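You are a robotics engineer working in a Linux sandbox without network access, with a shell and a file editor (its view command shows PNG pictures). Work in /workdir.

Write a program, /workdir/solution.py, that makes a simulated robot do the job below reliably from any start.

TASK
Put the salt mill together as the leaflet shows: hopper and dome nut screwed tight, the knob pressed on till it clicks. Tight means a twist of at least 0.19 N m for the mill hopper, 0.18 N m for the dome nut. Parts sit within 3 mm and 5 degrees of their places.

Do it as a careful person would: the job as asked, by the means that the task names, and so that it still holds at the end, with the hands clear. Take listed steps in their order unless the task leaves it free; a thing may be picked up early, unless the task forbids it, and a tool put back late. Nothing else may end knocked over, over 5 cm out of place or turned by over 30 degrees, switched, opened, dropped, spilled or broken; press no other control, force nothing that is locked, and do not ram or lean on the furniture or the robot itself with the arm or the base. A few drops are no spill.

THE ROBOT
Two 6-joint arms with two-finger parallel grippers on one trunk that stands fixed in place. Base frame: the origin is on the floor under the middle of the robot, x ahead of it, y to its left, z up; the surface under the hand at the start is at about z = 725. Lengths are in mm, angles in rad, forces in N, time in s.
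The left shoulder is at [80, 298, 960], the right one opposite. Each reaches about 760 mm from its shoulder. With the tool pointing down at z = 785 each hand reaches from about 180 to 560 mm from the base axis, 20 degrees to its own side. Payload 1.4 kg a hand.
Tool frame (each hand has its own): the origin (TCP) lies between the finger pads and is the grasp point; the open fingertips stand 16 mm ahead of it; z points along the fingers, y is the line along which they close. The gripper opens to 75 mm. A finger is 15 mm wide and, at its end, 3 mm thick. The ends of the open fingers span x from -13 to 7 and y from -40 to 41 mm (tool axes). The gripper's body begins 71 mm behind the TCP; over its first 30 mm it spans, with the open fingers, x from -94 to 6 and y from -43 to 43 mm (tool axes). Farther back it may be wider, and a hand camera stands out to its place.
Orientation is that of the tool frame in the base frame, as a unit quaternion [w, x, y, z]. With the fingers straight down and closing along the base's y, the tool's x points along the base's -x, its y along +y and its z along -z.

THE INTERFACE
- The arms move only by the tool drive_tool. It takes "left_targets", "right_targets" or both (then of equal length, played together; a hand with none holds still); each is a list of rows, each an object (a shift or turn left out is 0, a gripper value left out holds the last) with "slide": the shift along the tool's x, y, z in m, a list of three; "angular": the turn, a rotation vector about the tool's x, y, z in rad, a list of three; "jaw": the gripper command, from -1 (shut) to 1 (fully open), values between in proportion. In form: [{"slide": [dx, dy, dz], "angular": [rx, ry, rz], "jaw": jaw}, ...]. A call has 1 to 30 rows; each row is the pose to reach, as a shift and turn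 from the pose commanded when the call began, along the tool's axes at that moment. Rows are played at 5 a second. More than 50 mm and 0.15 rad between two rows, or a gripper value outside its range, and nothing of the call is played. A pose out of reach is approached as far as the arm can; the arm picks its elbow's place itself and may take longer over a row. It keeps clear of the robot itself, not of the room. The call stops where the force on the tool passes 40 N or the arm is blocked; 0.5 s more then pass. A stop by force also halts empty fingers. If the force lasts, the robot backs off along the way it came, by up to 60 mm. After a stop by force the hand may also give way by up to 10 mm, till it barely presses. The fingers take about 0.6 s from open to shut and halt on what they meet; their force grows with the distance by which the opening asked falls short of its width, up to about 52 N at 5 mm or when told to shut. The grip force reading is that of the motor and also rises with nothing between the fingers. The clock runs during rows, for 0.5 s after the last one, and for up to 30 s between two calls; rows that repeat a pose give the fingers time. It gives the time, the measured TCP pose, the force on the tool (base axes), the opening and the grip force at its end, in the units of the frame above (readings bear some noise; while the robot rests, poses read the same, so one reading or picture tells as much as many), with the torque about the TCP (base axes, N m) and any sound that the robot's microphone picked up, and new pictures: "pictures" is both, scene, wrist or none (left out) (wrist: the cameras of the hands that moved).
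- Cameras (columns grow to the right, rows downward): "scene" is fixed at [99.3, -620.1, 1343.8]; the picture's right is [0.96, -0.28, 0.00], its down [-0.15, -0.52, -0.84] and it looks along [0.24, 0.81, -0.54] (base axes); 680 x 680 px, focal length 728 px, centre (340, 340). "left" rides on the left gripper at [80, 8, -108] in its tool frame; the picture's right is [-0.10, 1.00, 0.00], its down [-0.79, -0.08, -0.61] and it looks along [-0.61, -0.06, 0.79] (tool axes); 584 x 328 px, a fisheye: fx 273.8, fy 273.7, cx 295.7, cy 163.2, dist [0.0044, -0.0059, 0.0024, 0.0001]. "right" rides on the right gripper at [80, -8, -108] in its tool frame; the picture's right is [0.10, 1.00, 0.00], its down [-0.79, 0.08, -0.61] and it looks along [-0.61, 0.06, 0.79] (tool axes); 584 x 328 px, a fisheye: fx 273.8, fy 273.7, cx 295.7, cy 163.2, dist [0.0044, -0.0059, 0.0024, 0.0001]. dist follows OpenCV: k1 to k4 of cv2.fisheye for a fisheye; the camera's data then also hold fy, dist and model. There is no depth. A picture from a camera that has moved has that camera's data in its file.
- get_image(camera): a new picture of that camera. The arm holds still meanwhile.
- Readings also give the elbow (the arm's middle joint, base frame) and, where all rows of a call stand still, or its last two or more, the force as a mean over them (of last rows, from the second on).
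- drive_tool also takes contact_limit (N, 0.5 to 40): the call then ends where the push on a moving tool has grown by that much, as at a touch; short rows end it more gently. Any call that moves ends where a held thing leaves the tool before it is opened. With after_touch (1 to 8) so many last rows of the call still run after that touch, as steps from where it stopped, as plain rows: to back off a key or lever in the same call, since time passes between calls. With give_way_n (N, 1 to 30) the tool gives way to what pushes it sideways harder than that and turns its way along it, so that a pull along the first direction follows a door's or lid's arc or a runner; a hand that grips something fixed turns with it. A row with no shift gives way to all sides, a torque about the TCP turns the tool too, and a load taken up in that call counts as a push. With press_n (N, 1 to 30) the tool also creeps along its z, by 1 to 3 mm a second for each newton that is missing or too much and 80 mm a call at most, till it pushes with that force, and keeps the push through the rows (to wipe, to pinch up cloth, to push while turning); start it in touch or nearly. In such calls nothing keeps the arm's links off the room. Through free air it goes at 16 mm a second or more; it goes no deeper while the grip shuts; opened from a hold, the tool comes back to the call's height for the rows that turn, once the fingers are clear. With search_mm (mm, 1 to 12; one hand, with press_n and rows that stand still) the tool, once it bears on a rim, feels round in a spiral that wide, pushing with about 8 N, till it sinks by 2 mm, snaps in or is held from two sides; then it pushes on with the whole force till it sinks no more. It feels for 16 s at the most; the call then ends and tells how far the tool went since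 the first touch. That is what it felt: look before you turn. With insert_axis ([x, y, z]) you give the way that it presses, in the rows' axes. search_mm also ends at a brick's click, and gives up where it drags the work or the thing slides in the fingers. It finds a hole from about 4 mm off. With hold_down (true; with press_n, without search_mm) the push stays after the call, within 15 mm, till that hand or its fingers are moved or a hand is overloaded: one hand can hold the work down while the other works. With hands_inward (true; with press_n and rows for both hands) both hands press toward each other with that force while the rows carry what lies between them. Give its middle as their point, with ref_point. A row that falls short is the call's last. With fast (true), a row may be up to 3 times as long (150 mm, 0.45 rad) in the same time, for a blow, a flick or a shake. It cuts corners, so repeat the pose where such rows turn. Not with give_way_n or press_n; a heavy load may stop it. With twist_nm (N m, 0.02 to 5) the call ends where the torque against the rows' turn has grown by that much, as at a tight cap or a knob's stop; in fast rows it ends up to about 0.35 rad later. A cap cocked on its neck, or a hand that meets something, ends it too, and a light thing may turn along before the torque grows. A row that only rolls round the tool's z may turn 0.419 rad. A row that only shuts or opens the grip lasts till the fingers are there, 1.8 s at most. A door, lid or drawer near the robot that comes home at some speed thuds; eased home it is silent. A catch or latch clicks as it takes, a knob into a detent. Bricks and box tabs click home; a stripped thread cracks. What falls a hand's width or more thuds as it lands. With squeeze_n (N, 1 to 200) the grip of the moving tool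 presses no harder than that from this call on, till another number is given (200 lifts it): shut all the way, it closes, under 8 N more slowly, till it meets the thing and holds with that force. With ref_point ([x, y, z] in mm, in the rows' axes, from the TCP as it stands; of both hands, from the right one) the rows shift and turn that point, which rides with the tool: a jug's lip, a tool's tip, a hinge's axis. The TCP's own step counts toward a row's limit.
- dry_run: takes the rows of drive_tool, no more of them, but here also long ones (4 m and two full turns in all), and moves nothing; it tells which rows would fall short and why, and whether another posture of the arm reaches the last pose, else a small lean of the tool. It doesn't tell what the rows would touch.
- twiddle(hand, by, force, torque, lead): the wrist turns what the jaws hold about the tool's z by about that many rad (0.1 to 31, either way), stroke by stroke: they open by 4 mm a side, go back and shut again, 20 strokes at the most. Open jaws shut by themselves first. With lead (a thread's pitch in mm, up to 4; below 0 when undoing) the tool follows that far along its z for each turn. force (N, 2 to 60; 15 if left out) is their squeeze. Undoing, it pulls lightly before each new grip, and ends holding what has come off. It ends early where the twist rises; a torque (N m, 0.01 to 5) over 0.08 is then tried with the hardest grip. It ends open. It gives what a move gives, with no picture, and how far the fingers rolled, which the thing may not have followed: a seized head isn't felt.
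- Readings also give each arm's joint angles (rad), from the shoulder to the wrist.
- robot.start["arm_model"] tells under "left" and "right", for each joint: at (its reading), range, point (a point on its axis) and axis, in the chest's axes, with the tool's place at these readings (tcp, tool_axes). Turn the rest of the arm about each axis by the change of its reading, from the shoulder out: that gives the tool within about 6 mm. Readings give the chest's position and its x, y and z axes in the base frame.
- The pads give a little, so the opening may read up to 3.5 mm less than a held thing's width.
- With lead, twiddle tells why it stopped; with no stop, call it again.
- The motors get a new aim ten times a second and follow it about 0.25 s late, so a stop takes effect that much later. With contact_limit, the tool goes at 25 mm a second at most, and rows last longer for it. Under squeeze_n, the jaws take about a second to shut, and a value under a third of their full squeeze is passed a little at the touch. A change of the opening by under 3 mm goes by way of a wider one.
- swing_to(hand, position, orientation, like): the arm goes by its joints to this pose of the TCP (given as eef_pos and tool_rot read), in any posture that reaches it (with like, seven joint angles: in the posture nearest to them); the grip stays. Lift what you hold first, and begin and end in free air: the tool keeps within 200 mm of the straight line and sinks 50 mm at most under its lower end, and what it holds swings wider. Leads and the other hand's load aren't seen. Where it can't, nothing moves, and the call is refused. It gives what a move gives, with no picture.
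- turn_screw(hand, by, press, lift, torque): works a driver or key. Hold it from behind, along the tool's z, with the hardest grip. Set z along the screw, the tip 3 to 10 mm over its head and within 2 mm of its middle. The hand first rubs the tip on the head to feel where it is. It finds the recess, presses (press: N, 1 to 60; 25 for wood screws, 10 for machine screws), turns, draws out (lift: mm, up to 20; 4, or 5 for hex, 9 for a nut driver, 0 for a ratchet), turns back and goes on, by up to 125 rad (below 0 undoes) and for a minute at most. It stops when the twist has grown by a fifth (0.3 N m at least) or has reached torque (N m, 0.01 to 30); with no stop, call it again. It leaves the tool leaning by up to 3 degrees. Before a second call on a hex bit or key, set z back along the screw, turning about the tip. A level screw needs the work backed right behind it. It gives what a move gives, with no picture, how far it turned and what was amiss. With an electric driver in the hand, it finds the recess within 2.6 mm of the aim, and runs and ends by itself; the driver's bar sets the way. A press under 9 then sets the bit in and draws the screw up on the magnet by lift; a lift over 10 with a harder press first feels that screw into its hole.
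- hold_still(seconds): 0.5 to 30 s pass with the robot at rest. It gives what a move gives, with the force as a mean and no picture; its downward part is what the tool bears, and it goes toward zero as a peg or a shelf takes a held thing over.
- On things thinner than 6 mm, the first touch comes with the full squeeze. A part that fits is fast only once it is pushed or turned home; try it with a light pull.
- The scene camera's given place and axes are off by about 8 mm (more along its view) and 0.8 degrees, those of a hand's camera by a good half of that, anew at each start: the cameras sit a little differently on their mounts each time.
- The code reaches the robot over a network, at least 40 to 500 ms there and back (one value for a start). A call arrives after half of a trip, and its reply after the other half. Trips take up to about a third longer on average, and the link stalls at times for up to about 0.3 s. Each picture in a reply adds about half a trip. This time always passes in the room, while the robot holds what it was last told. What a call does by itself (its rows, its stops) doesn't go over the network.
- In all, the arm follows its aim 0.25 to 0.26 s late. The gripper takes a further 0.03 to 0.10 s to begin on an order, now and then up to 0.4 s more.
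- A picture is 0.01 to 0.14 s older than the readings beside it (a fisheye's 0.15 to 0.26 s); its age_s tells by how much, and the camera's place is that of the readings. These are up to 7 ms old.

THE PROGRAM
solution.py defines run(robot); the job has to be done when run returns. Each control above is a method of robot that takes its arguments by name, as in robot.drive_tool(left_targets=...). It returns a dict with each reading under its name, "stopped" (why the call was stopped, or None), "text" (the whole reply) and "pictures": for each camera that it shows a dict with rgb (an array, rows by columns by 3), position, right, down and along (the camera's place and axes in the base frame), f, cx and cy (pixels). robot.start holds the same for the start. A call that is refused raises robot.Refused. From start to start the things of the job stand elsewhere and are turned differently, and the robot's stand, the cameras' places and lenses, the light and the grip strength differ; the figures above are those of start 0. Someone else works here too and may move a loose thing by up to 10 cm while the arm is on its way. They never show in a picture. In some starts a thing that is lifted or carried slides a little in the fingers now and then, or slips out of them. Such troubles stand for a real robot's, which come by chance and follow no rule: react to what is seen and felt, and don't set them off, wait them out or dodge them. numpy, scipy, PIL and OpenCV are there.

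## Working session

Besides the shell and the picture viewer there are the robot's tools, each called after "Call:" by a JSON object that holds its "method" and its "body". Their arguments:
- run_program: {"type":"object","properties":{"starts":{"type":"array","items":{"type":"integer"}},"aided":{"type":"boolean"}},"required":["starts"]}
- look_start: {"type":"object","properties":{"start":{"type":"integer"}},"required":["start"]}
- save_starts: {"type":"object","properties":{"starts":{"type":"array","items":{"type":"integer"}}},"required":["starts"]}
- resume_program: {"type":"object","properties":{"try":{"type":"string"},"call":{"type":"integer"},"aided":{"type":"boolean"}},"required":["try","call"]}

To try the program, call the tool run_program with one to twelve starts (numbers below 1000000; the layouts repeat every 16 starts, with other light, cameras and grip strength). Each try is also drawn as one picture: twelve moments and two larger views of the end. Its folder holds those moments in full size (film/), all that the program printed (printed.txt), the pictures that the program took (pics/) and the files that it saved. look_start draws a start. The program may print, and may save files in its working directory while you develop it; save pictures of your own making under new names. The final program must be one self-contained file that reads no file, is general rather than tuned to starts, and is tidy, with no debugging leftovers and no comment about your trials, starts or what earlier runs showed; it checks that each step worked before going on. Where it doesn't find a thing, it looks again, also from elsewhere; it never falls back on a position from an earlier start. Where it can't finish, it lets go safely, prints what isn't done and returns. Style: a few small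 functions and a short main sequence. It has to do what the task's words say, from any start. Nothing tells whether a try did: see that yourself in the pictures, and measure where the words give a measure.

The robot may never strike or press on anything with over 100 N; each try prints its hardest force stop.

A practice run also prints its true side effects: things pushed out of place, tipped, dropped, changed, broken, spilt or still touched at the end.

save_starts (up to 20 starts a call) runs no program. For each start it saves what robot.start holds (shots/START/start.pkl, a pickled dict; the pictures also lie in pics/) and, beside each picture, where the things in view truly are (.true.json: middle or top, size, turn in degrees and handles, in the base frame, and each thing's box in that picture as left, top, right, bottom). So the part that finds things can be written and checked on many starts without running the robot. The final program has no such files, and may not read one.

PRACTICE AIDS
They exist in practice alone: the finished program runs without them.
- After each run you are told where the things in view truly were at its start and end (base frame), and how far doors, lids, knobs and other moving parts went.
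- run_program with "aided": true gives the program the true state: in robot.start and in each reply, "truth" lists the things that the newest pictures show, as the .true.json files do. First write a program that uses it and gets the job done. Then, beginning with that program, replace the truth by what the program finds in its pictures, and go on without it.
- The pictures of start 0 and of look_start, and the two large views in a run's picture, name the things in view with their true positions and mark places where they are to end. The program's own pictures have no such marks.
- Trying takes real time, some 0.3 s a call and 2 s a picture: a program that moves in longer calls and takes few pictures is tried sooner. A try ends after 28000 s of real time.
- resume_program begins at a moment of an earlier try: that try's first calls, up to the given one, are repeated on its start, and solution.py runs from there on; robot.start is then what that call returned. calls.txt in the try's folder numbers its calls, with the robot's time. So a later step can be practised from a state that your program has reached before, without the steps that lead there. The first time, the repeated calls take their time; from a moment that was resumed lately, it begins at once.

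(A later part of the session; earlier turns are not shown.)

```bash
cd /workdir && cat src/a_geometry.py src/b_camera.py src/c_shapes.py
```

```text
from collections import namedtuple
from itertools import combinations, product

import cv2
import numpy as np
from scipy.sparse import coo_matrix
from scipy.sparse.csgraph import connected_components
from scipy.spatial import ConvexHull
from scipy.spatial.distance import cdist
from scipy.spatial.transform import Rotation

TABLE = 725.0
UP = np.array([0.0, 0.0, 1.0])
SIGN = {"left": -1, "right": 1}


# ---------------------------------------------------------------- geometry

def rot(vector):
    return Rotation.from_rotvec(vector).as_matrix()


def rotvec(matrix):
    return Rotation.from_matrix(matrix).as_rotvec()


def turn(axis, angle):
    """Rotation about the x, y or z axis (0, 1 or 2)."""
    matrix, (i, j) = np.eye(3), ((1, 2), (2, 0), (0, 1))[axis]
    matrix[i, i] = matrix[j, j] = np.cos(angle)
    matrix[j, i], matrix[i, j] = np.sin(angle), -np.sin(angle)
    return matrix


def frame(position=(0, 0, 0), rotation=np.eye(3)):
    pose = np.eye(4)
    pose[:3, :3], pose[:3, 3] = rotation, position
    return pose


def upright(position, yaw=0.0):
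    return frame(position, turn(2, yaw))


def tool(position, yaw=0.0, pitch=0.0, roll=0.0):
    """Tool pose: fingers down, leaning forward by pitch and heading along yaw (degrees)."""
    yaw, pitch, roll = np.radians([yaw, pitch, roll])
    return frame(position, turn(2, yaw) @ turn(1, np.pi - pitch) @ turn(0, roll))


def tool_angles(pose):
    return Rotation.from_matrix(pose[:3, :3] * [-1, 1, -1]).as_euler("ZYX", degrees=True) * [1, -1, -1]


def moved(pose, shift):
    return frame(shift) @ pose


def apply(pose, points):
    return np.asarray(points, float) @ pose[:3, :3].T + pose[:3, 3]


def inverse(pose):
    return frame(-pose[:3, :3].T @ pose[:3, 3], pose[:3, :3].T)


def heading(pose):
    return np.arctan2(pose[1, 0], pose[0, 0])


def wrap(angle, period=2 * np.pi):
    return (angle + period / 2) % period - period / 2


def tilt(pose):
    return np.arccos(np.clip(pose[2, 2], -1, 1))


def unit(vectors):
    return vectors / np.maximum(np.linalg.norm(vectors, axis=-1, keepdims=True), 1e-9)


def skew(vectors):
    return np.cross(np.eye(3), vectors[..., None, :])


# ---------------------------------------------------------------- the arm's kinematics

LINKS = np.array([(0, 0, 0), (20, 0, 0), (0, 0, 264), (-60, 0, 245), (0, 0, 73.9), (0, 0, 0), (44, 0, 166.4)])
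AXES = (2, 1, 1, 1, 0, 2)
LOWEST = np.array([-1.6, -1.45, 0.45, -1.47, 0.12, -1.98])
HIGHEST = np.array([1.9, 1.95, 2.9, 1.47, 3.02, 1.98])
MASSES = ((1.5, (0, 0, 130)), (1.0, (-55, 0, 125)), (0.5, (-50, 0, 55)), (0.4, (0, 0, 0)), (0.65, (5, 0, 75)))


def shoulder(side):
    return np.array([60.0, -300.0 * SIGN[side], 960.0])


def senses(side):
    return np.array([SIGN[side], 1, 1, 1, SIGN[side], SIGN[side]])


def chain(side, q):
    """Frames of the six links and of the tool."""
    angles = senses(side) * (q - [0, 0, 0, 0, np.pi / 2, 0])
    frames = [frame(shoulder(side))]
    for link, axis, angle in zip(LINKS, AXES, angles):
        frames.append(frames[-1] @ frame(link, turn(axis, angle)))
    return np.array(frames[1:] + [frames[-1] @ frame(LINKS[6])])


def jacobian(side, frames, point):
    axes = frames[range(6), :3, AXES] * senses(side)[:, None]
    return np.vstack([np.cross(axes, point - frames[:6, :3, 3]).T, axes.T])


def gravity_torque(side, frames):
    torque = np.zeros(6)
    for link, (mass, centre) in enumerate(MASSES, 1):
        torque[:link + 1] -= 0.00981 * mass * jacobian(side, frames, apply(frames[link], centre))[2, :link + 1]
    return torque


def joints_for(side, pose):
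    """Joint angles for a tool pose; beyond its reach the elbow is straight."""
    wrist = apply(pose, -LINKS[6]) - shoulder(side)
    azimuth = np.arctan2(wrist[1], wrist[0])
    local = turn(2, -azimuth) @ pose[:3, :3]
    swing, lean = -np.arcsin(np.clip(local[1, 2], -1, 1)), np.arctan2(local[0, 2], local[2, 2]) % (2 * np.pi)
    roll = heading(turn(0, -swing) @ turn(1, -lean) @ local)
    out = np.hypot(*wrist[:2]) - LINKS[1, 0] - LINKS[4, 2] * np.sin(lean)
    high = wrist[2] - LINKS[4, 2] * np.cos(lean)
    upper, fore = np.linalg.norm(LINKS[2:4], axis=1)
    bend = np.arccos(np.clip((out ** 2 + high ** 2 - upper ** 2 - fore ** 2) / (2 * upper * fore), -1, 1))
    lift = np.arctan2(out, high) - np.arctan2(fore * np.sin(bend), upper + fore * np.cos(bend))
    elbow = bend + np.arctan2(-LINKS[3, 0], LINKS[3, 2])
    return senses(side) * [azimuth, lift, elbow, lean - lift - elbow, swing, roll] + [0, 0, 0, 0, np.pi / 2, 0]


def joints_read(side, reply):
    """The motors' angles, from the coarse reading of the joints and the finer one of the tool."""
    q = np.radians(np.round(np.degrees(np.delete(reply[f"{side}_joint angles"], 2)), 1))
    frames, weights = chain(side, q), np.array([0.005] * 3 + [0.85] * 3)
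    rotation = Rotation.from_quat(np.roll(reply[f"{side}_tool_rot"], -1)).as_matrix()
    miss = np.r_[reply[f"{side}_eef_pos"] - frames[6, :3, 3], rotvec(rotation @ frames[6, :3, :3].T)] * weights
    slopes = jacobian(side, frames, frames[6, :3, 3]) * weights[:, None]
    return q + np.linalg.solve(slopes.T @ slopes + np.eye(6), slopes.T @ miss)


def slack(q):
    """How far the joints are from their limits (rad)."""
    return min(np.min(q - LOWEST), np.min(HIGHEST - q))


# ---------------------------------------------------------------- hand cameras and calibration by sight

# An arm's errors: joint offsets (rad), sag (rad per N m), camera shift (mm) and camera turn (rad).
USUAL_ERRORS = np.r_[np.zeros(7), 0.0008, 0.001, 0.008, 0.01, np.zeros(7)]
ERROR_SPREAD = np.r_[0.03, 0.01, 0.01, 0.04, 0.04, 0.06, 1e-6, 0.0005, 0.001, 0.004, 0.005, 1e-6, 6, 4, 6, [0.006] * 3]
PLAY = np.array([0.0025, 0.002, 0.002, 0.0025, 0.003, 0.003])
SIFT = cv2.SIFT_create(contrastThreshold=0.012, enable_precise_upscale=True)


def camera_mount(side):
    along = unit(np.array([-0.6083, 0.0608 * SIGN[side], 0.7914]))
    right = unit(np.cross(along, -UP)) * -1
    return frame((79.6, -7.96 * SIGN[side], -107.6), np.array([right, np.cross(along, right), along]).T)


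def true_joints(side, q, errors):
    return q + errors[:6] + errors[6:12] * gravity_torque(side, chain(side, q))


def finger_corners(opening, sign):
    tip = [(x, sign * (opening / 2 + y), 16) for x in (-6, 6) for y in (0, 3)]
    root = [(x, sign * (opening / 2 + y), -62) for x in (-90, 6) for y in (0, 24)]
    return np.array(tip + root, float)


class View:
    """A picture of a hand camera, with the pose from which it was taken."""

    def __init__(self, side, picture, opening, lag, stand):
        self.side, self.rgb, self.opening, self.stand = side, picture["rgb"], opening, stand
        self.focal = np.array([picture["f"], picture["fy"]])
        self.centre = np.array([picture["cx"], picture["cy"]])
        self.bend = np.r_[np.array(picture["dist"])[::-1], 1.0]
        axes = Rotation.from_matrix(np.array([picture["right"], picture["down"], picture["along"]]).T).as_matrix()
        self.q = joints_for(side, frame(picture["position"], axes) @ inverse(camera_mount(side))) + lag
        self.load = gravity_torque(side, chain(side, self.q))
        self.play = np.zeros(6)
        self.place(USUAL_ERRORS)
        self.tones = cv2.GaussianBlur(np.sqrt(self.rgb.astype(np.float32) + 10), (0, 0), 0.6)
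        self.free = self.free_of_hand()
        keys, words = SIFT.detectAndCompute(cv2.cvtColor(self.rgb, cv2.COLOR_RGB2GRAY), self.free)
        self.spots = np.array([key.pt for key in keys]).reshape(-1, 2)
        self.words = np.sqrt(words / words.sum(1, keepdims=True)) if keys else np.zeros((0, 128), np.float32)

    def place(self, errors):
        """Sets the pose of hand and camera; returns its derivative by the arm's errors."""
        frames = self.stand @ chain(self.side, self.q + errors[:6] + errors[6:12] * self.load + self.play)
        self.hand, mount = frames[6], camera_mount(self.side)
        self.pose = self.hand @ frame(mount[:3, 3] + errors[12:15], rot(errors[15:]) @ mount[:3, :3])
        joints = jacobian(self.side, frames, self.pose[:3, 3])
        return np.hstack([joints, joints * self.load, np.kron(np.eye(2), self.hand[:3, :3])])

    def pixels(self, points):
        local = (points - self.pose[:3, 3]) @ self.pose[:3, :3]
        off = np.maximum(np.hypot(local[..., 0], local[..., 1]), 1e-9)
        angle = np.arctan2(off, local[..., 2])
        return local[..., :2] * (angle * np.polyval(self.bend, angle ** 2) / off)[..., None] * self.focal + self.centre

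    def slopes(self, points):
        """Derivative of the pixels by the points."""
        return np.stack([self.pixels(points + 0.01 * step) - self.pixels(points) for step in np.eye(3)], -1) * 100

    def rays(self, pixels):
        flat = (pixels - self.centre) / self.focal
        angle = bent = np.linalg.norm(flat, axis=-1, keepdims=True)
        for _ in range(3):
            angle = bent / np.polyval(self.bend, angle ** 2)
        return np.concatenate([unit(flat) * np.sin(angle), np.cos(angle)], -1) @ self.pose[:3, :3].T

    def shows(self, pixels):
        size = np.array(self.rgb.shape[1::-1])
        return (np.abs(pixels - size / 2) < size / 2 - 8).all(-1) & (np.linalg.norm(pixels - self.centre, axis=-1) < 275)

    def colour(self, points):
        """Median log of red and of blue over green at the points that are in view."""
        pixels = self.pixels(points)
        tones = self.tones[tuple(pixels[self.shows(pixels)].astype(int).T[::-1])]
        return np.median(2 * np.log(tones[:, ::2] / tones[:, 1:2]), 0) if len(tones) else np.zeros(2)

    def sees(self, points):
        """Which points are in the picture and clear of the hand."""
        pixels = self.pixels(points)
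        seen = self.shows(pixels)
        seen[seen] = self.free[tuple(pixels[seen].astype(int).T[::-1])]
        return seen

    def cover(self, points, margin=0):
        """Mask of the convex hull of points."""
        mask = np.zeros(self.rgb.shape[:2], np.uint8)
        cv2.fillConvexPoly(mask, cv2.convexHull(np.round(self.pixels(points)).astype(np.int32)), 1)
        return cv2.dilate(mask, np.ones((2 * margin + 1,) * 2, np.uint8))

    def free_of_hand(self, margin=12):
        rows, columns = np.indices(self.rgb.shape[:2])
        free = (np.hypot(columns - self.centre[0], rows - self.centre[1]) < 285).astype(np.uint8)
        body = [(x, y, -60) for x in (-90, 6) for y in np.linspace(-50, 50, 5)] + [(10, y, -100) for y in (-50, 50)]
        for corners in (finger_corners(self.opening, 1), finger_corners(self.opening, -1), body):
            free &= 1 - self.cover(apply(self.hand, corners), margin)
        return free


def alike(words, others, allowed=None):
    """Index pairs of features that clearly match each other."""
    distance = np.sqrt(np.maximum(2 - 2 * words @ others.T, 0))
    if min(distance.shape) < 2:
        return np.zeros(0, int), np.zeros(0, int)
    if allowed is not None:
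        distance[~allowed] = 0.7
    best, (first, second) = distance.argmin(1), np.partition(distance, 1, 1)[:, :2].T
    good = np.nonzero((first < 0.75 * second) & (distance.argmin(0)[best] == np.arange(len(best))))[0]
    return good, best[good]


def tracks_in(views):
    """Features seen in three views or more, as rows of (track, view, feature)."""
    starts = np.cumsum([0] + [len(view.spots) for view in views])
    links = []
    for i, j in combinations(range(len(views)), 2):
        a, b = alike(views[i].words, views[j].words)
        if len(a) >= 16:
            rays = [view.rays(view.spots[k]) @ view.pose[:3, :3] for view, k in ((views[i], a), (views[j], b))]
            _, fits = cv2.findEssentialMat(*[r[:, :2] / r[:, 2:] for r in rays], np.eye(3), cv2.RANSAC, 0.99, 0.004)
            if fits is not None and fits.sum() >= 14:
                links.append(np.c_[starts[i] + a, starts[j] + b][fits.ravel() > 0])
    links = np.vstack(links)
    _, track = connected_components(coo_matrix((np.ones(len(links)), links.T), (starts[-1],) * 2), directed=False)
    owner = np.searchsorted(starts, np.arange(starts[-1]), "right") - 1
    size = np.bincount(track)
    good = (size >= 3) & (np.bincount(np.unique(np.c_[track, owner], axis=0)[:, 0]) == size)
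    keep = np.nonzero(good[track])[0]
    return np.unique(track[keep], return_inverse=True)[1], owner[keep], keep - starts[owner[keep]]


def sightings(view, points, spots, scale):
    """Robustly weighted pixel errors, with their derivatives by the points and by the camera's pose."""
    miss = view.pixels(points) - spots
    weight = 2.5 / (1 + (miss ** 2).sum(1) / scale ** 2) ** (0.5 if scale > 1 else 1)
    by_point = view.slopes(points) * weight[:, None, None]
    by_pose = np.concatenate([-by_point, by_point @ skew(points - view.pose[:3, 3])], 2)
    return miss * weight[:, None], by_point, by_pose


class Sight:
    """Landmarks of the room, and the errors of both arms as their cameras reveal them."""

    def __init__(self, views):
        self.errors = {side: USUAL_ERRORS for side in SIGN}
        track, owner, feature = tracks_in(views)
        seen = [(track[owner == k], view.spots[feature[owner == k]]) for k, view in enumerate(views)]
        lines, ends = np.zeros((track.max() + 1, 3, 3)) + 1e-3 * np.eye(3), np.zeros((track.max() + 1, 3, 1))
        for view, (index, spots) in zip(views, seen):
            rays = view.rays(spots)
            across = np.eye(3) - rays[:, :, None] * rays[:, None, :]
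            lines[index] += across
            ends[index] += across @ view.pose[:3, 3:]
        self.points = np.linalg.solve(lines, ends + 1e-3 * np.array([[500], [0], [TABLE]]))[..., 0]
        for step in range(22):
            spread = self.adjust(views, seen, max(0.8, 25 * 0.78 ** step))
        self.spread = {side: spread[18 * k:18 * k + 18, 18 * k:18 * k + 18] for k, side in enumerate(SIGN)}
        self.remember(views, seen, [view.words[feature[owner == k]] for k, view in enumerate(views)])

    def adjust(self, views, seen, scale):
        """One step of bundle adjustment."""
        count, size = len(views), 36 + 6 * len(views)
        poses, pull = np.zeros((6 * count, 6 * count)), np.zeros(6 * count)
        points, drag = np.zeros((len(self.points), 3, 3)) + 1e-5 * np.eye(3), np.zeros((len(self.points), 3))
        mixed, by_error = np.zeros((len(self.points), 3, 6 * count)), np.zeros((6 * count, size))
        for k, (view, (index, spots)) in enumerate(zip(views, seen)):
            own, arm = slice(6 * k, 6 * k + 6), 18 * list(SIGN).index(view.side)
            by_error[own, arm:arm + 18] = view.place(self.errors[view.side])
            by_error[own, 36 + 6 * k:42 + 6 * k] = by_error[own, arm:arm + 6]
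            miss, by_point, by_pose = sightings(view, self.points[index], spots, scale)
            poses[own, own] = np.einsum("nij,nik->jk", by_pose, by_pose)
            pull[own] = np.einsum("nij,ni->j", by_pose, miss)
            points[index] += by_point.transpose(0, 2, 1) @ by_point
            drag[index] += np.einsum("nij,ni->nj", by_point, miss)
< truncated lines 332-336 >
...rors.values()) + [view.play for view in views])
        spread = np.linalg.inv(by_error.T @ reduced[:, :-1] @ by_error + np.diag(prior))
        step = -spread @ (by_error.T @ reduced[:, -1] + prior * (state - np.r_[USUAL_ERRORS, USUAL_ERRORS, np.zeros(6 * count)]))
        self.points -= solved @ np.r_[by_error @ step, 1]
        self.errors = dict(zip(SIGN, (state + step)[:36].reshape(2, 18)))
        for view, play in zip(views, (state + step)[36:].reshape(-1, 6)):
            view.play = play
            view.place(self.errors[view.side])
        return spread

    def remember(self, views, seen, words):
        """Keeps the landmarks that are well placed, each with its looks from all views."""
        kept, firmness = [], np.zeros((len(self.points), 3, 3))
        for view, (index, spots), word in zip(views, seen, words):
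            good = np.linalg.norm(view.pixels(self.points[index]) - spots, axis=1) < 1.0
            slopes = view.slopes(self.points[index[good]])
            firmness[index[good]] += slopes.transpose(0, 2, 1) @ slopes
            kept.append((index[good], word[good]))
        index, word = map(np.concatenate, zip(*kept))
        firm = (np.linalg.eigvalsh(firmness)[:, 0] > 0.01) & (np.bincount(index, minlength=len(firmness)) >= 3)
        self.owner, self.words = index[firm[index]], word[firm[index]]

    def locate(self, view):
        """Finds a new view's true pose from the landmarks, and learns the arm's errors further."""
        errors, prior = self.errors[view.side], np.diag(np.r_[np.zeros(18), PLAY ** -2])
        prior[:18, :18] = np.linalg.inv(self.spread[view.side])
        view.place(errors)
        points = self.points[self.owner]
        distance = np.sqrt(np.maximum(2 - 2 * view.words @ self.words.T, 0))
        distance[cdist(view.spots, view.pixels(points)) > 14] = 1
        good = np.nonzero(distance.min(1) < 0.5)[0]
        points, spots, change = points[distance[good].argmin(1)], view.spots[good], np.zeros(24)
        for scale in (8, 5, 3, 2, 1.2, 0.9, 0.9, 0.9):
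            by_error = view.place(errors + change[:18])
            miss, _, by_pose = sightings(view, points, spots, scale)
            slopes = 0.5 * by_pose.reshape(-1, 6) @ np.c_[by_error, by_error[:, :6]]
            spread = np.linalg.inv(slopes.T @ slopes + prior)
            change -= spread @ (slopes.T @ miss.ravel() * 0.5 + prior @ change)
            view.play = change[18:]
        self.errors[view.side] = errors + change[:18]
        self.spread[view.side] = spread[:18, :18]
        view.place(self.errors[view.side])
        view.support = int((np.linalg.norm(view.pixels(points) - spots, axis=1) < 1.2).sum())
        return view


# ---------------------------------------------------------------- shapes

def pairs(curve):
    return np.stack([curve[:-1], curve[1:]], 1)


class Lathe:
    """A solid of revolution; its profile runs from the foot outward and up, as (radius, height)."""

    def __init__(self, profile, pose=np.eye(4), sharp=0.6):
        self.profile, self.pose, self.sharp = np.array(profile, float), pose, sharp
        (_, low), (radius, high) = self.profile.min(0), self.profile.max(0)
        self.corners = apply(pose, list(product((-radius, radius), (-radius, radius), (low, high))))
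        self.corner = np.array([0, low - 40])
        width, height = ((self.profile.max(0) + 40 - self.corner) * 4).astype(int)
        inside = np.zeros((height, width), np.uint8)
        cv2.fillPoly(inside, [np.round((self.profile - self.corner) * 4).astype(np.int32)], 1)
        self.field = (cv2.distanceTransform(1 - inside, cv2.DIST_L2, 5) - cv2.distanceTransform(inside, cv2.DIST_L2, 5)).T / 4

    def distance(self, points):
        local = apply(inverse(self.pose), points)
        cell = (np.stack([np.hypot(local[..., 0], local[..., 1]), local[..., 2]], -1) - self.corner) * 4 + 0.5
        near = np.clip(cell, 0, np.array(self.field.shape) - 1)
        return self.field[near[..., 0].astype(int), near[..., 1].astype(int)] + np.abs(cell - near).max(-1) / 4

    def edges(self, eye, step):
        """Short lines, as pairs of points, that show as edges from the eye: sharp rims and the outline."""
        eye, lines = apply(inverse(self.pose), eye), [np.zeros((0, 2, 3))]
        spokes = lambda angle, at: np.stack(np.broadcast_arrays(at[0] * np.cos(angle), at[0] * np.sin(angle), at[1]), -1)
        grazing = lambda at, way: at[0] * way[1] + (eye[2] - at[1]) * way[0]
        bearing, away = np.arctan2(eye[1], eye[0]), np.hypot(*eye[:2]) + 1e-6
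        ends = np.roll(self.profile, -1, 0)
        ways = unit(ends - self.profile)
        for start, end, way, before in zip(self.profile, ends, ways, np.roll(ways, 1, 0)):
            if start[0] > 0:
                angles = np.linspace(0, 2 * np.pi, int(6.3 * start[0] / step) + 6)
                facing = [away * np.cos(angles[1:] - angles[1] / 2) * w[1] > grazing(start, w) for w in (way, before)]
                lines.append(pairs(spokes(bearing + angles, start))[(facing[0] != facing[1]) | (way @ before < self.sharp)])
            if way[1] > 0.1:
                at = np.linspace(start, end, int(np.linalg.norm(end - start) / step) + 2).T
                side = grazing(at, way) / (away * way[1])
                if np.abs(side).max() < 1:
                    lines += [pairs(spokes(bearing + sign * np.arccos(side), at)) for sign in (-1, 1)]
        return apply(self.pose, np.vstack(lines))


class Hull:
    """A convex solid given by its corners."""

    def __init__(self, corners):
        self.corners = np.array(corners, float)
        hull = ConvexHull(self.corners)
        self.planes = np.unique(hull.equations.round(6), axis=0)
        self.lines = {tuple(sorted(np.delete(corner, k))) for face, corner in enumerate(hull.simplices) for k in range(3)
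                      if hull.equations[face, :3] @ hull.equations[hull.neighbors[face, k], :3] < 0.9}

    def distance(self, points):
        return (points @ self.planes[:, :3].T + self.planes[:, 3]).max(-1)

    def edges(self, eye, step):
        ends = [self.corners[list(line)] for line in self.lines]
        return np.vstack([pairs(np.linspace(a, b, int(np.linalg.norm(b - a) / step) + 2)) for a, b in ends])


def box(xs, ys, zs):
    return Hull(list(product(xs, ys, zs)))


def ring(inner, outer, low, high, pose=np.eye(4)):
    return Lathe([(inner, low), (outer, low), (outer, high), (inner, high)], pose)


def dome(radius, low, high):
    return [(radius * np.cos(a), low + (high - low) * np.sin(a)) for a in np.linspace(0, np.pi / 2, 7)[:-1]] + [(0, high)]


class Shape:
    """Several solids. tint is the log of red and of blue over green, compared with the table's."""

    def __init__(self, *solids, tint=None):
        self.solids, self.tint = solids, tint
        corners = np.vstack([solid.corners for solid in solids])
        self.low, self.high = corners.min(0), corners.max(0)
        self.middle, self.half = (self.low + self.high) / 2, (self.high - self.low) / 2
        scattered = np.random.default_rng(0).uniform(self.low, self.high, (3000, 3))
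        self.inside = scattered[self.distance(scattered, 1) < -0.5][:120]

    def distance(self, points, reach):
        nearest = (np.abs(points - self.middle) - self.half).max(-1)
        near = nearest < reach
        if near.any():
            nearest[near] = np.min([solid.distance(points[near]) for solid in self.solids], 0)
        return nearest


def distance_to(things, points, reach=1):
    """Distance of points from the nearest of things (pairs of shape and pose); it is exact within reach."""
    nearest = np.full(np.shape(points)[:-1], 999.0)
    for shape, pose in things:
        nearest = np.minimum(nearest, shape.distance(apply(inverse(pose), points), reach))
    return nearest


# Each part has its origin in the middle of its foot; the base's bay and the drawer's front face -x.
SHAPES = {
    "base": Shape(box((-57.2, 57.2), (-57.2, 57.2), (0, 11.3)), box((-44.6, 44.6), (29.4, 44.6), (11.3, 51)),
                  box((-44.6, 44.6), (-44.6, -29.4), (11.3, 51)), box((35, 44.6), (-29.4, 29.4), (11.3, 51)),
                  box((-44.6, 44.6), (-44.6, 44.6), (51, 65.5)), box((-49.6, 49.6), (-49.6, 49.6), (65.5, 71.3)),
                  Lathe([(18.2, 71.3), (24, 71.3), (24, 80.4), (22.7, 81.7), (19.5, 81.7), (18.2, 80.4)], sharp=0.8)),
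    "hopper": Shape(ring(25.1, 28.7, 0, 55), tint=(0.39, -0.35)),
    "drawer": Shape(box((-39, 39), (23, 28), (0, 36)), box((-39, 39), (-28, -23), (0, 36)), box((34, 39), (-23, 23), (0, 36)),
                    box((-39, 34), (-23, 23), (0, 4)), box((-45, -39), (-35, 35), (0, 42)),
                    Lathe([(0, 0), (2.5, 0), (2.5, 9), (8, 10), (8, 16), (5, 19), (0, 19)], frame((-45, 0, 21), turn(1, -np.pi / 2)))),
    "lid": Shape(Lathe([(6.8, 0), (24.3, 0), (24.3, 5), (28.8, 5), (28.8, 9), (13, 9), (13, 23.5), (6.8, 23.5)]), tint=(-0.26, 0.35)),
    "burr ring": Shape(ring(12.4, 17.7, 0, 19.5), tint=(-0.18, 0.24)),
    "collar": Shape(ring(5, 16.6, 0, 9), tint=(0.66, 0.32)),
    "crank": Shape(ring(4.4, 12.2, 0, 10), box((11, 77.5), (-6, 6), (0, 5)), ring(0, 3.2, 5, 20, frame((70, 0, 0))), tint=(-0.21, 0.39)),
    "spindle rest": Shape(box((-30, 30), (-30, 30), (0, 15.5)), tint=(-0.08, 0.05)),
    "spindle": Shape(Lathe([(0, 0), (2.5, 0), (2.5, 10), (11.5, 10), (6, 26), (6, 87.5), (4.4, 87.5), (4.4, 108.5), (2.9, 108.8), (2.9, 120.6), (0, 120.6)])),
    "dome nut": Shape(Lathe([(0, 0), (13.1, 0)] + dome(13.1, 10, 20)), tint=(0.02, -0.45)),
    "knob": Shape(Lathe([(0, 0), (10.6, 0), (13, 9), (14.5, 17)] + dome(14.8, 22, 34)), tint=(-0.07, 0.0)),
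}
FINGER = [(x, y, z) for z, xs, ys in ((16, (-3, 7), (0, 2)), (-55, (-70, 7), (0, 26))) for x in xs for y in ys]
FINGERS = {sign: Shape(Hull(np.array(FINGER) * [1, sign, 1])) for sign in (-1, 1)}
PALM = Shape(box((-94, 7), (-70, 70), (-110, -52)), box((-75, -13), (-31, 31), (-195, -110)))


def hand_shapes(pose, opening):
    return [(PALM, pose)] + [(FINGERS[sign], pose @ frame((0, sign * opening / 2, 0))) for sign in (-1, 1)]


# ---------------------------------------------------------------- fitting shapes to pictures

SIGHT_LINE = np.r_[1.2, 2.2, np.arange(3.5, 40, 2.5), np.arange(42, 150, 5)][:, None, None]


def edges_of(shape, pose, eye, step):
    return apply(pose, np.vstack([solid.edges(apply(inverse(pose), eye), step) for solid in shape.solids])).transpose(1, 0, 2)


def outline(things, view, others):
    """Points on the visible edges of things, with their pixels and the edges' normals there."""
    eye = view.pose[:3, 3]
    starts, ends = np.hstack([edges_of(shape, pose, eye, max(np.linalg.norm(eye - pose[:3, 3]) / 90, shape.half.min() / 7))
                              for shape, pose in things])
    points = (starts + ends) / 2
    pixels, along = view.pixels(points), view.pixels(ends) - view.pixels(starts)
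    seen = view.shows(pixels) & (np.linalg.norm(along, axis=1) > 0.8)
    line = points[seen] + SIGHT_LINE * unit(eye - points[seen])
    seen[seen] = ((distance_to(things + others, line) > -0.6).all(0)
                  & (distance_to(hand_shapes(view.hand, view.opening), line[2:]) > 0.7).all(0))
    return points[seen], pixels[seen], unit(along[seen]) @ [[0, 1], [-1, 0]]


def edge_strength(view, pixels, normals, reach):
    """How strongly the picture shows an edge at half-pixel steps along the normals, from 0 to 1."""
    offsets = np.arange(-2 * reach - 1, 2 * reach + 2)[:, None] / 2
    lines = [pixels[:, None] + offsets * normals[:, None] + side * normals[:, None, ::-1] * [1, -1] for side in (-1.2, 0, 1.2)]
    colours = sum(cv2.remap(view.tones, line.astype(np.float32), None, cv2.INTER_CUBIC) for line in lines) / 3
    change = np.linalg.norm(colours[:, 2:] - colours[:, :-2], axis=2)
    return change / (change + 0.5)


def fit(things, views, spread, others, pivot, axes=np.eye(3)):
    """Fits things as one body to the edges in views. spread is the uncertainty: 3 shifts along axes, 3 turns about pivot.

    The things may look a little wider than they are, and the later views may see them higher than the first.
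    Returns the body's motion, and the share of the expected edges that were found, less what chance would give.
    """
    spread = np.r_[np.maximum(spread, 1e-5), 1.2, 0.25 / max(12, *(shape.half[:2].min() for shape, _ in things))]
    motion, change, step, chance = np.eye(4), np.zeros(8), np.zeros(8), np.random.default_rng(0)
    for reach, scales in ((16, (1, 1, 0.5, 0.25, 0.1)), (8, (0.2, 0.1)), (4, ())):
        slopes, strengths = [], []
        for view in views:
            lift = UP * (view is not views[0])
            points, pixels, normals = outline([(shape, moved(motion @ pose, change[6] * lift)) for shape, pose in things], view, others)
            if len(points):
                across, spokes = np.einsum("ni,nij->nj", normals, view.slopes(points)), points - pivot - axes @ change[:3]
                slopes.append(np.c_[across @ axes, np.cross(spokes, across) @ axes, across @ lift, (spokes * across)[:, :2].sum(1)])
                strengths.append(edge_strength(view, pixels, normals, reach))
        if sum(map(len, slopes)) < 12:
            return np.eye(4), 0.0
        slopes, strengths = np.vstack(slopes), np.vstack(strengths)
        for scale in scales:
            tries = step + np.r_[np.zeros((1, 8)), chance.normal(size=(1200, 8))] * spread * scale
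            cells = np.clip(np.round(2 * (tries @ slopes.T + reach)), 0, 4 * reach).astype(int)
            scores = strengths[np.arange(len(slopes)), cells].mean(1) - 0.004 * (((change + tries) / spread) ** 2).sum(1)
            step = tries[scores.argmax()]
        step, share = snap(slopes, strengths, step, change, spread)
        change[:7], step[:7] = change[:7] + step[:7], 0
        motion = frame(pivot + axes @ change[:3], rot(axes @ change[3:6])) @ frame(-pivot)
    return motion, share


def snap(slopes, strengths, step, change, spread):
    """Refines a step of the pose so that each point falls on the nearest edge."""
    before, middle, after = strengths[:, :-2], strengths[:, 1:-1], strengths[:, 2:]
    peaks = np.where((middle > before) & (middle >= after), middle, 0)
    places = np.arange(middle.shape[1]) - middle.shape[1] // 2 + (after - before) / np.maximum(4 * middle - 2 * before - 2 * after, 1e-6)
    rows = np.arange(len(slopes))
    for width in (1.4, 1.0, 0.8, 0.7, 0.7):
        misses = places / 2 - (slopes @ step)[:, None]
        pulls = peaks ** 2 * np.exp(-0.5 * (misses / width) ** 2)
        miss, weight = misses[rows, pulls.argmax(1)], pulls.max(1) * 4
        step = step + np.linalg.solve(slopes.T @ (slopes * weight[:, None]) + np.diag(spread ** -2),
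                                      slopes.T @ (weight * miss) - (change + step) / spread ** 2)
    clear = peaks > 0.3
    return step, (clear & (np.abs(misses) < 0.8)).any(1).mean() - 1.6 * (clear & (np.abs(misses) > 0.8)).mean()
```

```bash
cd /workdir && cat src/d_arm.py src/e_find.py src/f_bench.py
```

```text
# ---------------------------------------------------------------- moving a soft arm

STIFFNESS = np.array([80.0, 80, 80, 40, 10, 10])
FRICTION = np.array([0.004, 0.022, 0.013, 0.013, 0.0105, 0.0115])
SCATTER = np.array([0.002, 0.005, 0.005, 0.005, 0.003, 0.003])
BACKLASH = np.array([0.0027, 0.001, 0.0, 0.0005, 0.0023, 0.0015])


class Trouble(Exception):
    """A step did not go as planned; it may be tried again."""


def between(start, end, step):
    """Poses on the straight way from start to end."""
    a, b = tool_angles(start), tool_angles(end)
    count = int(max(np.linalg.norm(end[:3, 3] - start[:3, 3]) / step, np.linalg.norm(b - a) / 5)) + 1
    return [tool(row[:3], *row[3:]) for row in np.linspace(np.r_[start[:3, 3], a], np.r_[end[:3, 3], b], count + 1)[1:]]


class Arm:
    """One arm. Poses are true ones; q are the motors' readings and aim is their command."""

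    def __init__(self, robot, side):
        self.robot, self.side = robot, side
        self.stand, self.errors, self.play, self.lag = np.eye(4), USUAL_ERRORS, np.zeros(6), np.zeros(6)
        self.q, self.sag, self.friction, self.held, self.grip = np.zeros(6), np.zeros(6), FRICTION, None, None
        self.read(robot.start)
        self.relax()

    def read(self, reply):
        q = joints_read(self.side, reply)
        self.lag = np.clip(self.lag - (q - self.q), -BACKLASH, BACKLASH)
        self.play = self.play * np.exp(-4 * np.abs(q - self.q).max())
        self.q, self.opening, self.text = q, reply[f"{self.side}_grip_width"], reply["text"]

    def relax(self):
        """Commands the pose in which the arm stands, which ends any push and makes the command known."""
        self.aim = np.clip(self.q, LOWEST - 0.04, HIGHEST + 0.04)
        pose = chain(self.side, self.aim)[6]
        quaternion = np.roll(Rotation.from_matrix(pose[:3, :3]).as_quat(), 1)
        self.read(self.robot.swing_to(hand=self.side, position=pose[:3, 3].tolist(), orientation=quaternion.tolist()))

    @property
    def joints(self):
        return true_joints(self.side, self.q + self.lag, self.errors) + self.play

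    @property
    def pose(self):
        return self.frames(self.joints)[6]

    def frames(self, joints):
        return self.stand @ chain(self.side, joints)

    def joints_at(self, pose):
        return joints_for(self.side, inverse(self.stand) @ pose)

    def readings_at(self, pose):
        joints = self.joints_at(pose)
        q = joints - (self.joints - self.q)
        return q + joints - self.play - true_joints(self.side, q + self.lag, self.errors)

    def lead(self, q, force, torque=(0, 0, 0)):
        """By how much the command must lead the joints for the hand to exert a force (N) and torque (N m)."""
        frames = self.frames(q + self.joints - self.q)
        return jacobian(self.side, frames, frames[6, :3, 3]).T @ np.r_[np.array(force) / 1000, torque] / STIFFNESS

    def drive(self, aims, opening=None, **options):
        """Plays joint commands as rows."""
        jaw = {} if opening is None else {"jaw": float(np.clip(opening / 37.5 - 1, -1, 1))}
        aims = self.smoothed(aims)
        for first in range(0, len(aims), 30):
            part, back = aims[first:first + 30], inverse(chain(self.side, self.aim)[6])
            steps = [back @ chain(self.side, aim)[6] for aim in part]
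            rows = [{"slide": (step[:3, 3] / 1000).tolist(), "angular": rotvec(step[:3, :3]).tolist(), **jaw} for step in steps]
            reply = self.robot.drive_tool(**{f"{self.side}_targets": rows}, **options)
            self.read(reply)
            self.aim = part[-1]
            if reply["stopped"]:
                self.relax()
                raise Trouble(reply["stopped"])

    def aims_for(self, poses):
        """Commands that lead each joint through poses by its friction."""
        aims, expected = [self.aim], self.q
        for q in map(self.readings_at, poses):
            way = np.sign(q - expected) * (np.abs(q - expected) > 0.002)
            kept = expected + self.sag + np.clip(aims[-1] - expected - self.sag, -self.friction, self.friction)
            aims.append(np.where(way, q + self.sag + way * (self.friction + BACKLASH) + np.abs(way) * self.lag, kept))
            expected = np.where(way, q, expected)
        return aims[1:]

    def smoothed(self, aims):
        """Puts in commands between those that are too far apart for a row."""
        rows, rest = [self.aim], list(np.clip(aims, LOWEST - 0.04, HIGHEST + 0.04))
        while rest:
            step = inverse(chain(self.side, rows[-1])[6]) @ chain(self.side, rest[0])[6]
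            if np.linalg.norm(step[:3, 3]) > 48 or np.linalg.norm(rotvec(step[:3, :3])) > 0.145:
                rest.insert(0, (rows[-1] + rest[0]) / 2)
            else:
                rows.append(rest.pop(0))
        return rows[1:]

    def follow(self, poses, opening=None, force=(0, 0, 0), rest=1, **options):
        """Moves through poses, with a push if one is given; the fingers go to the opening first."""
        aims = [aim + self.lead(aim, force) for aim in self.aims_for(poses)]
        self.drive([self.aim] * (opening is not None) + aims + aims[-1:] * rest, opening, **options)

    def go(self, pose, step=25, **how):
        self.follow(between(self.pose, pose, step), **how)

    def rise(self, height, step=10):
        self.go(moved(self.pose, height * UP), step)

    def jaws(self, opening, **options):
        self.drive([self.aim] * 2, opening, **options)

    def nudge(self, change, brace=0):
        """Turns some joints a little; the others rest in the middle of their friction."""
        way = np.sign(change)
        self.drive([self.q + self.sag + brace + change + way * (self.friction + BACKLASH) + np.abs(way) * self.lag] * 2)

    def dip(self, depth):
        """Lowers the hand by the shoulder alone, which keeps it in line better than all joints together."""
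        self.nudge(np.eye(6)[1] * depth / np.hypot(*(self.pose[:3, 3] - shoulder(self.side))[:2]), -0.003 * np.eye(6)[2])

    def settle(self, goal, point, tolerance=0.5, height=1.5, gap=0, tries=12):
        """Brings a point of the hand to where the goal has it, or to a dip of gap above that, by the fewest joints."""
        for _ in range(tries):
            frames = self.frames(self.joints)
            slopes = jacobian(self.side, frames, apply(frames[6], point))
            miss = np.r_[apply(goal, point) - apply(frames[6], point), rotvec(goal[:3, :3] @ frames[6, :3, :3].T)]
            weights = np.diag(1 / np.r_[tolerance, tolerance, height, 0.022, 0.022, 0.035])
            weights[:2, 2] = -bool(gap) * slopes[:2, 1] / slopes[2, 1] / tolerance
            slopes, miss = weights @ slopes, weights @ (miss + gap * slopes[:, 1] / slopes[2, 1])
            if np.hypot(*miss[:2]) < 1 and np.abs(miss).max() < 1:
                return
            changes = [np.linalg.pinv(slopes * used) @ miss * used for used in np.array(list(product((0, 1), repeat=6)))[1:]]
            change = min(changes, key=lambda change: ((miss - slopes @ change) ** 2).sum() + 0.1 * ((slopes * SCATTER * (change != 0)) ** 2).sum())
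            before = self.q
            self.nudge(change)
            self.learn_friction(before, np.sign(change))

    def learn_friction(self, before, way):
        """After a free move from the joint angles before, notes how much lead each joint has needed."""
        surplus = way * (self.aim - self.q - self.sag) - np.abs(way) * self.friction
        surplus = np.where(way * (self.q - before) > 0.002, surplus, np.maximum(surplus, 0.005) * np.abs(way)).clip(-0.012, 0.012)
        self.sag = np.clip(self.sag + 0.18 * way * surplus, -0.8 * FRICTION, 0.8 * FRICTION)
        self.friction = np.clip(self.friction + 0.18 * surplus, 0.6 * FRICTION, 1.5 * FRICTION)

    def picture(self):
        return View(self.side, self.robot.get_image(camera=self.side)["pictures"][self.side], self.opening, self.lag, self.stand)


# ---------------------------------------------------------------- finding things on the table

CELL, MARGIN = 1.5, 90


class Plan:
    """The edges that several views agree on, as maps seen from above, one for each height."""

    def __init__(self, views, low, high):
        self.views, self.maps = views, {}
        self.grid = np.stack(np.meshgrid(*[np.arange(a, b, CELL) for a, b in zip(low, high)], indexing="ij"), -1)

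    def edges_at(self, height):
        if height not in self.maps:
            points = np.dstack([self.grid, np.full(self.grid.shape[:2], TABLE + height)])[::4, ::4]
            size = np.array(points.shape[1::-1]) * 4
            stretch = lambda coarse: cv2.warpAffine(coarse.astype(np.float32), np.eye(2, 3) * 4, size, borderMode=cv2.BORDER_REPLICATE)
            total, weights = 0, 0.3
            for view in self.views:
                pixels, offset = stretch(view.pixels(points)), view.pose[:3, 3] - points
                weight = stretch(offset[..., 2] * 300 ** 2 / np.linalg.norm(offset, axis=2) ** 3).clip(0, 2)
                weight *= cv2.remap(view.free, pixels, None, cv2.INTER_NEAREST)
                tones = cv2.remap(view.tones, pixels, None, cv2.INTER_LINEAR)
                slope = cv2.Sobel(tones, -1, 0, 1) + 1j * cv2.Sobel(tones, -1, 1, 0)
                total = total + weight * (slope ** 2).sum(2) / ((np.abs(slope) ** 2).sum(2) + 9)
                weights = weights + weight
            self.maps[height] = [np.pad(cv2.GaussianBlur(part / weights, (0, 0), 0.8), MARGIN) for part in (total.real, total.imag)]
        return self.maps[height]

    def candidates(self, shape, poses, count):
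        """The likeliest places of a shape that rests on the table in one of the given poses."""
        best, which = np.zeros(self.grid.shape[:2], np.float32), np.zeros(self.grid.shape[:2], int)
        for k, pose in enumerate(poses):
            starts, ends = edges_of(shape, pose, np.array([9.0, 5, 3000]), 4.5)
            points, along = (starts + ends) / 2, (ends - starts) @ [1, 1j, 0]
            seen = (np.abs(along) > 1.5) & (distance_to([(shape, pose)], points + SIGHT_LINE * UP) > -0.6).all(0)
            seen &= distance_to([(shape, pose)], points + 9 * UP) > 0.5
            score = np.zeros_like(best)
            for point, way in zip(points[seen], -(along[seen] / np.abs(along[seen])) ** 2):
                i, j = np.round(point[:2] / CELL).astype(int) + MARGIN
                for edges, factor in zip(self.edges_at(5 * round(point[2] / 5)), (way.real, way.imag)):
                    cv2.scaleAdd(edges[i:i + score.shape[0], j:j + score.shape[1]], factor, score, score)
            score /= seen.sum()
            which[score > best] = k
            best = np.maximum(best, score)
        peaks = np.argwhere((best == cv2.dilate(best, np.ones((13, 13)))) & (best > 0))
        peaks = peaks[np.argsort(-best[tuple(peaks.T)])[:count]]
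        return [(best[i, j], moved(poses[which[i, j]], (*self.grid[i, j], TABLE))) for i, j in peaks]

    def discolour(self, shape, pose, views):
        """A penalty for a colour that is not the shape's."""
        if shape.tint is None:
            return 0
        table = np.dstack([self.grid, np.full(self.grid.shape[:2], TABLE)])[::12, ::12].reshape(-1, 3)
        tints = [view.colour(apply(pose, shape.inside)) - view.colour(table[view.sees(table)]) for view in views]
        return max(0, np.linalg.norm(np.median(tints, 0) - shape.tint) - 0.2)


# ---------------------------------------------------------------- the bench: where things are, and ways between them

# What stands around the work, from the foot of the mill's base: leaflet, shelf, bottles and the neighbouring tables.
SURROUNDINGS = Shape(Hull([(x, y, z) for x, z in ((86, 0), (170, 212), (280, 0)) for y in (-265, 245)]),
                     box((105, 600), (-310, 900), (278, 700)), box((-117, 280), (303, 470), (0, 208)),
                     box((-190, 280), (370, 900), (0, 60)), box((-260, 400), (-800, -288), (-50, 16)),
                     box((-200, 400), (-800, -335), (0, 62)))
TRUNK = Shape(box((-150, 105), (-150, 150), (0, 1080)), box((-150, 90), (-100, 100), (1080, 1400)))
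TABLE_LOW, TABLE_HIGH = np.array([-235, -280]), np.array([85, 300])
YAWS = {"base": range(-24, 25, 4), "drawer": range(0, 360, 6), "crank": range(0, 360, 5), "spindle rest": range(0, 90, 6)}
FIRST_LOOKS = ((330, 260, 990, -45, 20, 15), (340, 150, 985, 20, 35, 0), (330, 30, 975, 0, 12, 10),
               (320, 60, 1040, -25, 30, 10), (330, 170, 965, -5, -5, 0))
CLOSER_LOOKS = ((-170, 170, 900, 0, 0, 0), (-180, 30, 890, -15, 5, 10), (-70, 60, 910, -35, 25, 0),
                (-120, 120, 880, 25, 40, -10), (-50, 190, 920, -10, 22, 15), (-110, 180, 900, -70, 15, 0))

# Balls (x, y, z, radius) that fill a finger and the rest of the hand, in the tool's frame.
FINGER_BALLS = np.array([(x, r, z, r) for z, r, xs in ((14.5, 1.7, (5.5, -2)), (6, 3, (4, -8)), (-4, 4, (3, -6, -15)),
                         (-18, 6, (1, -12, -25)), (-35, 9.5, (-2, -20, -40)), (-50, 13, (-6, -30, -55, -80))) for x in xs])
HAND_BALLS = np.array([(x, y, -75, 20) for x in (-14, -44, -74) for y in (-27, 0, 27)] + [(-88, 0, -94, 20)]
                      + [(-44, 0, z, 33) for z in (-110, -140, -170)] + [(x, 0, -123, 11) for x in (5, 30, 55)]
                      + [(90, y, -120, 19) for y in (-9, 9)])
LINK_BALLS = [(3, (x, 0, z), 37) for x, z in ((-80, 74), (-50, 74), (-60, 35), (0, 0))] + [
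    (2, (-60, 0, z), 40) for z in (50, 100, 150, 200)] + [(2, (0, 0, 0), 55)]


def mirrored(side, x, y, z, yaw, pitch, roll, origin=(0, 0)):
    """A pose given for the left hand, for either hand."""
    sign = -SIGN[side]
    return tool((origin[0] + x, origin[1] + sign * y, z), sign * yaw, pitch, sign * roll)


def balls_of(frames, opening):
    """An arm as balls, the fingers' first."""
    hand = np.vstack([(FINGER_BALLS + [0, opening / 2, 0, 0]) * [1, sign, 1, 1] for sign in (-1, 1)] + [HAND_BALLS])
    return np.vstack([np.c_[apply(frames[6], hand[:, :3]), hand[:, 3]]]
                     + [np.r_[apply(frames[link], centre), radius] for link, centre, radius in LINK_BALLS])


def clearest(views, shape, pose):
    points = apply(pose, shape.inside)
    return sorted(views, key=lambda view: -view.sees(points).mean() / np.linalg.norm(view.pose[:3, 3] - pose[:3, 3]))[:6]


class Bench:
    """What the robot knows of the table, and its ways of looking and moving there."""

    def __init__(self, robot):
        self.arms = {side: Arm(robot, side) for side in SIGN}
        self.poses, self.room = {}, [(TRUNK, np.eye(4))]
        self.sight, self.origin, self.built = None, None, {"base": np.eye(4)}

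    def things(self, *but):
        return [(SHAPES[name], pose) for name, pose in self.poses.items() if name not in but]

    def other(self, arm):
        return self.arms["left" if arm.side == "right" else "right"]

    def clearance(self, arm, poses, opening, things, theirs=None, load=None):
        """The room that the arm has at each pose of the hand."""
        postures = [arm.frames(np.clip(arm.joints_at(pose), LOWEST - 0.1, HIGHEST + 0.1)) for pose in poses]
        balls = np.array([balls_of(frames, opening) for frames in postures])
        room = distance_to(things + self.room, balls[..., :3], 80)
        body = slice(2 * len(FINGER_BALLS), None)
        room[:, body] = np.minimum(room[:, body], balls[:, body, 2] - TABLE)
        if theirs is not None:
            room = np.minimum(room, (cdist(balls[..., :3].reshape(-1, 3), theirs[:, :3]) - theirs[:, 3] - 10).min(1).reshape(room.shape))
        room = (room - balls[..., 3]).min(1)
        if load is not None:
            carried = np.array([apply(frames[6], load) for frames in postures])
            room = np.minimum(room, distance_to(things + self.room, carried, 40).min(1) - 2)
        return room

    def travel(self, arm, goal, opening=None):
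        """Moves the hand to goal by the clearest of several ways up, over and down."""
        load = apply(arm.grip, SHAPES[arm.held].inside) if arm.held else None
        start, other, ways = arm.pose, self.other(arm), []
        theirs = balls_of(other.frames(other.joints), other.opening)
        for rise, pull in product((0, 40, 90, 150), (0, 90)):
            top = max(start[2, 3], goal[2, 3]) + rise
            corners = [start] + [moved(pose, (-pull, 0, top - pose[2, 3])) for pose in (start, goal)] + [goal]
            for way in [corners] + [[start, goal]] * (rise + pull == 0):
                poses = [pose for a, b in zip(way, way[1:]) for pose in between(a, b, 28)]
                room = self.clearance(arm, poses, max(opening or 0, arm.opening), self.things(), theirs, load)
                strain = sum(max(0, -slack(arm.joints_at(pose))) for pose in poses)
                ways.append(((np.maximum(28 - room, 0) ** 2).sum() + 3 * len(poses) + 300 * strain, room, poses))
        _, room, poses = min(ways, key=lambda way: way[0])
        if room.min() < min(-3, room[0] - 3):
            raise Trouble("no free way")
        slow_end = between(poses[-2], poses[-1], 10) if len(poses) > 1 else poses
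        arm.follow(poses[:-1] + slow_end, opening, rest=2)
        before = arm.readings_at(([start] + poses)[-2])
        arm.learn_friction(before, np.sign(arm.q - before) * (np.abs(arm.q - before) > 0.012))

    def park(self, arm):
        goal = mirrored(arm.side, 300, 350, 1020, 0, 10, 0)
        if np.linalg.norm(goal - arm.pose) > 40:
            self.travel(arm, goal)

    def look(self, arm):
        view = self.sight.locate(arm.picture())
        arm.errors, arm.play = self.sight.errors[arm.side], view.play
        return view

    def pictures_from(self, looks, origin=(0, 0)):
        views = []
        for arm in self.arms.values():
            self.park(self.other(arm))
            for look in looks:
                poses = [moved(mirrored(arm.side, *look, origin), rise * UP) for rise in range(0, 121, 30)]
                self.travel(arm, poses[self.clearance(arm, poses, 75, self.things()).clip(max=20).argmax()], 75)
                views.append(arm.picture())
        return views

    def calibrate(self, views):
        self.sight = Sight(views)
        for arm in self.arms.values():
            arm.errors = self.sight.errors[arm.side]

    def level(self, views):
        """Corrects the robot's stand so that the things found have their feet on the table."""
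        feet = np.array([pose[:3, 3] for name, pose in self.poses.items() if name != "spindle"])
        middle = feet.mean(0)
        slope = np.linalg.lstsq(feet[:, :2] - middle[:2], feet[:, 2] - middle[2], rcond=None)[0]
        change = frame((*middle[:2], TABLE), rot([-slope[1], slope[0], 0])) @ frame(-middle)
        self.poses = {name: upright(apply(change, pose[:3, 3]), heading(pose)) for name, pose in self.poses.items()}
        self.sight.points = apply(change, self.sight.points)
        for item in views + list(self.arms.values()):
            item.stand = change @ item.stand
        for view in views:
            view.place(self.sight.errors[view.side])

    def find_base(self, views):
        self.calibrate(views)
        if not self.find("base", Plan(views, (300, -200), (720, 300))):
            raise Trouble("the base was not found")
        self.level(views)

    def survey(self):
        """Calibrates both arms by sight, and finds the base and then all other things."""
        views = self.pictures_from(FIRST_LOOKS)
        self.find_base(views)
        self.origin = self.poses["base"][:2, 3]
        self.room.append((SURROUNDINGS, frame((*self.origin, TABLE))))
        views += self.pictures_from(CLOSER_LOOKS, self.origin)
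        self.find_base(views)
        self.find_loose(views)
        self.level(views)

    def find_loose(self, views):
        self.poses = {name: self.poses[name] for name in self.built}
        plan = Plan(views, self.origin + TABLE_LOW, self.origin + TABLE_HIGH)
        for name in SHAPES:
            if name not in self.built:
                self.find(name, plan)

    def search(self):
        """Looks over the table again for the loose things."""
        self.find_loose([self.sight.locate(view) for view in self.pictures_from(CLOSER_LOOKS, self.origin)])

    def find(self, name, plan):
        """Seeks a thing in a plan of the table, by its edges and its colour."""
        shape, others, found = SHAPES[name], self.things(name), []
        if name == "spindle":
            candidates = [(0.5, moved(self.poses["spindle rest"], 6 * UP))]
        else:
            candidates = [(score, pose) for score, pose in plan.candidates(shape, [upright((0, 0, 0), yaw) for yaw in np.radians(YAWS.get(name, [0]))], 24)
                          if distance_to(others, apply(pose, shape.inside), -99).min() > 0]
        for score, pose in candidates[:6]:
            if found and max(merit for merit, _ in found) > 0.6 and score < 0.6 * candidates[0][0]:
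                break
            views = clearest(plan.views, shape, pose)
            motion, quality = fit([(shape, pose)], views, np.r_[2, 2, 2, 0, 0, 0.04 * (name in YAWS)], others, pose[:3, 3])
            found.append((quality + score / 2 - plan.discolour(shape, motion @ pose, views), motion @ pose))
        score, pose = max(found, key=lambda pair: pair[0], default=(0, None))
        if score > 0.45:
            self.poses[name] = pose
        return score > 0.45

    def measure(self, names, views, shift=3.0, height=1.2, lean=0.0, spin=0.05, along=()):
        """Corrects the pose of things, as one body, from views; things named in along go with them. Tells if they are there."""
        spread = np.r_[shift, shift, height, lean, lean, spin * (names[0] in YAWS)]
        motion, quality = fit([(SHAPES[name], self.poses[name]) for name in names], views, spread,
                              self.things(*names) + self.loads(), self.poses[names[0]][:3, 3])
        self.note("measure", names, views, motion, quality)
        if quality > 0.2:
            self.poses.update({name: motion @ self.poses[name] for name in {*names, *along}})
        return quality > 0.2

    def loads(self):
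        """The parts that are held, and the hands that hold them."""
        return [thing for arm in self.arms.values() if arm.held
                for thing in [(SHAPES[arm.held], arm.pose @ arm.grip)] + hand_shapes(arm.pose, arm.opening + 2)]

    def measure_grip(self, arm, views, shift=1.5, lean=0.03):
        """Corrects the pose of the held part in the hand; tells if it is there."""
        hand = views[0].hand
        spread = np.r_[shift, 0.8, shift, 0.008, lean, 0.06 * (arm.held in YAWS)]
        motion, quality = fit([(SHAPES[arm.held], hand @ arm.grip)], views, spread, self.things() + self.loads()[1:],
                              apply(hand, (0, 0, 10)), turn(2, np.radians(tool_angles(hand)[0])))
        self.note("grip", [arm.held], views, motion, quality)
        if quality > 0.15:
            arm.grip = inverse(hand) @ motion @ hand @ arm.grip
        return quality > 0.15
```

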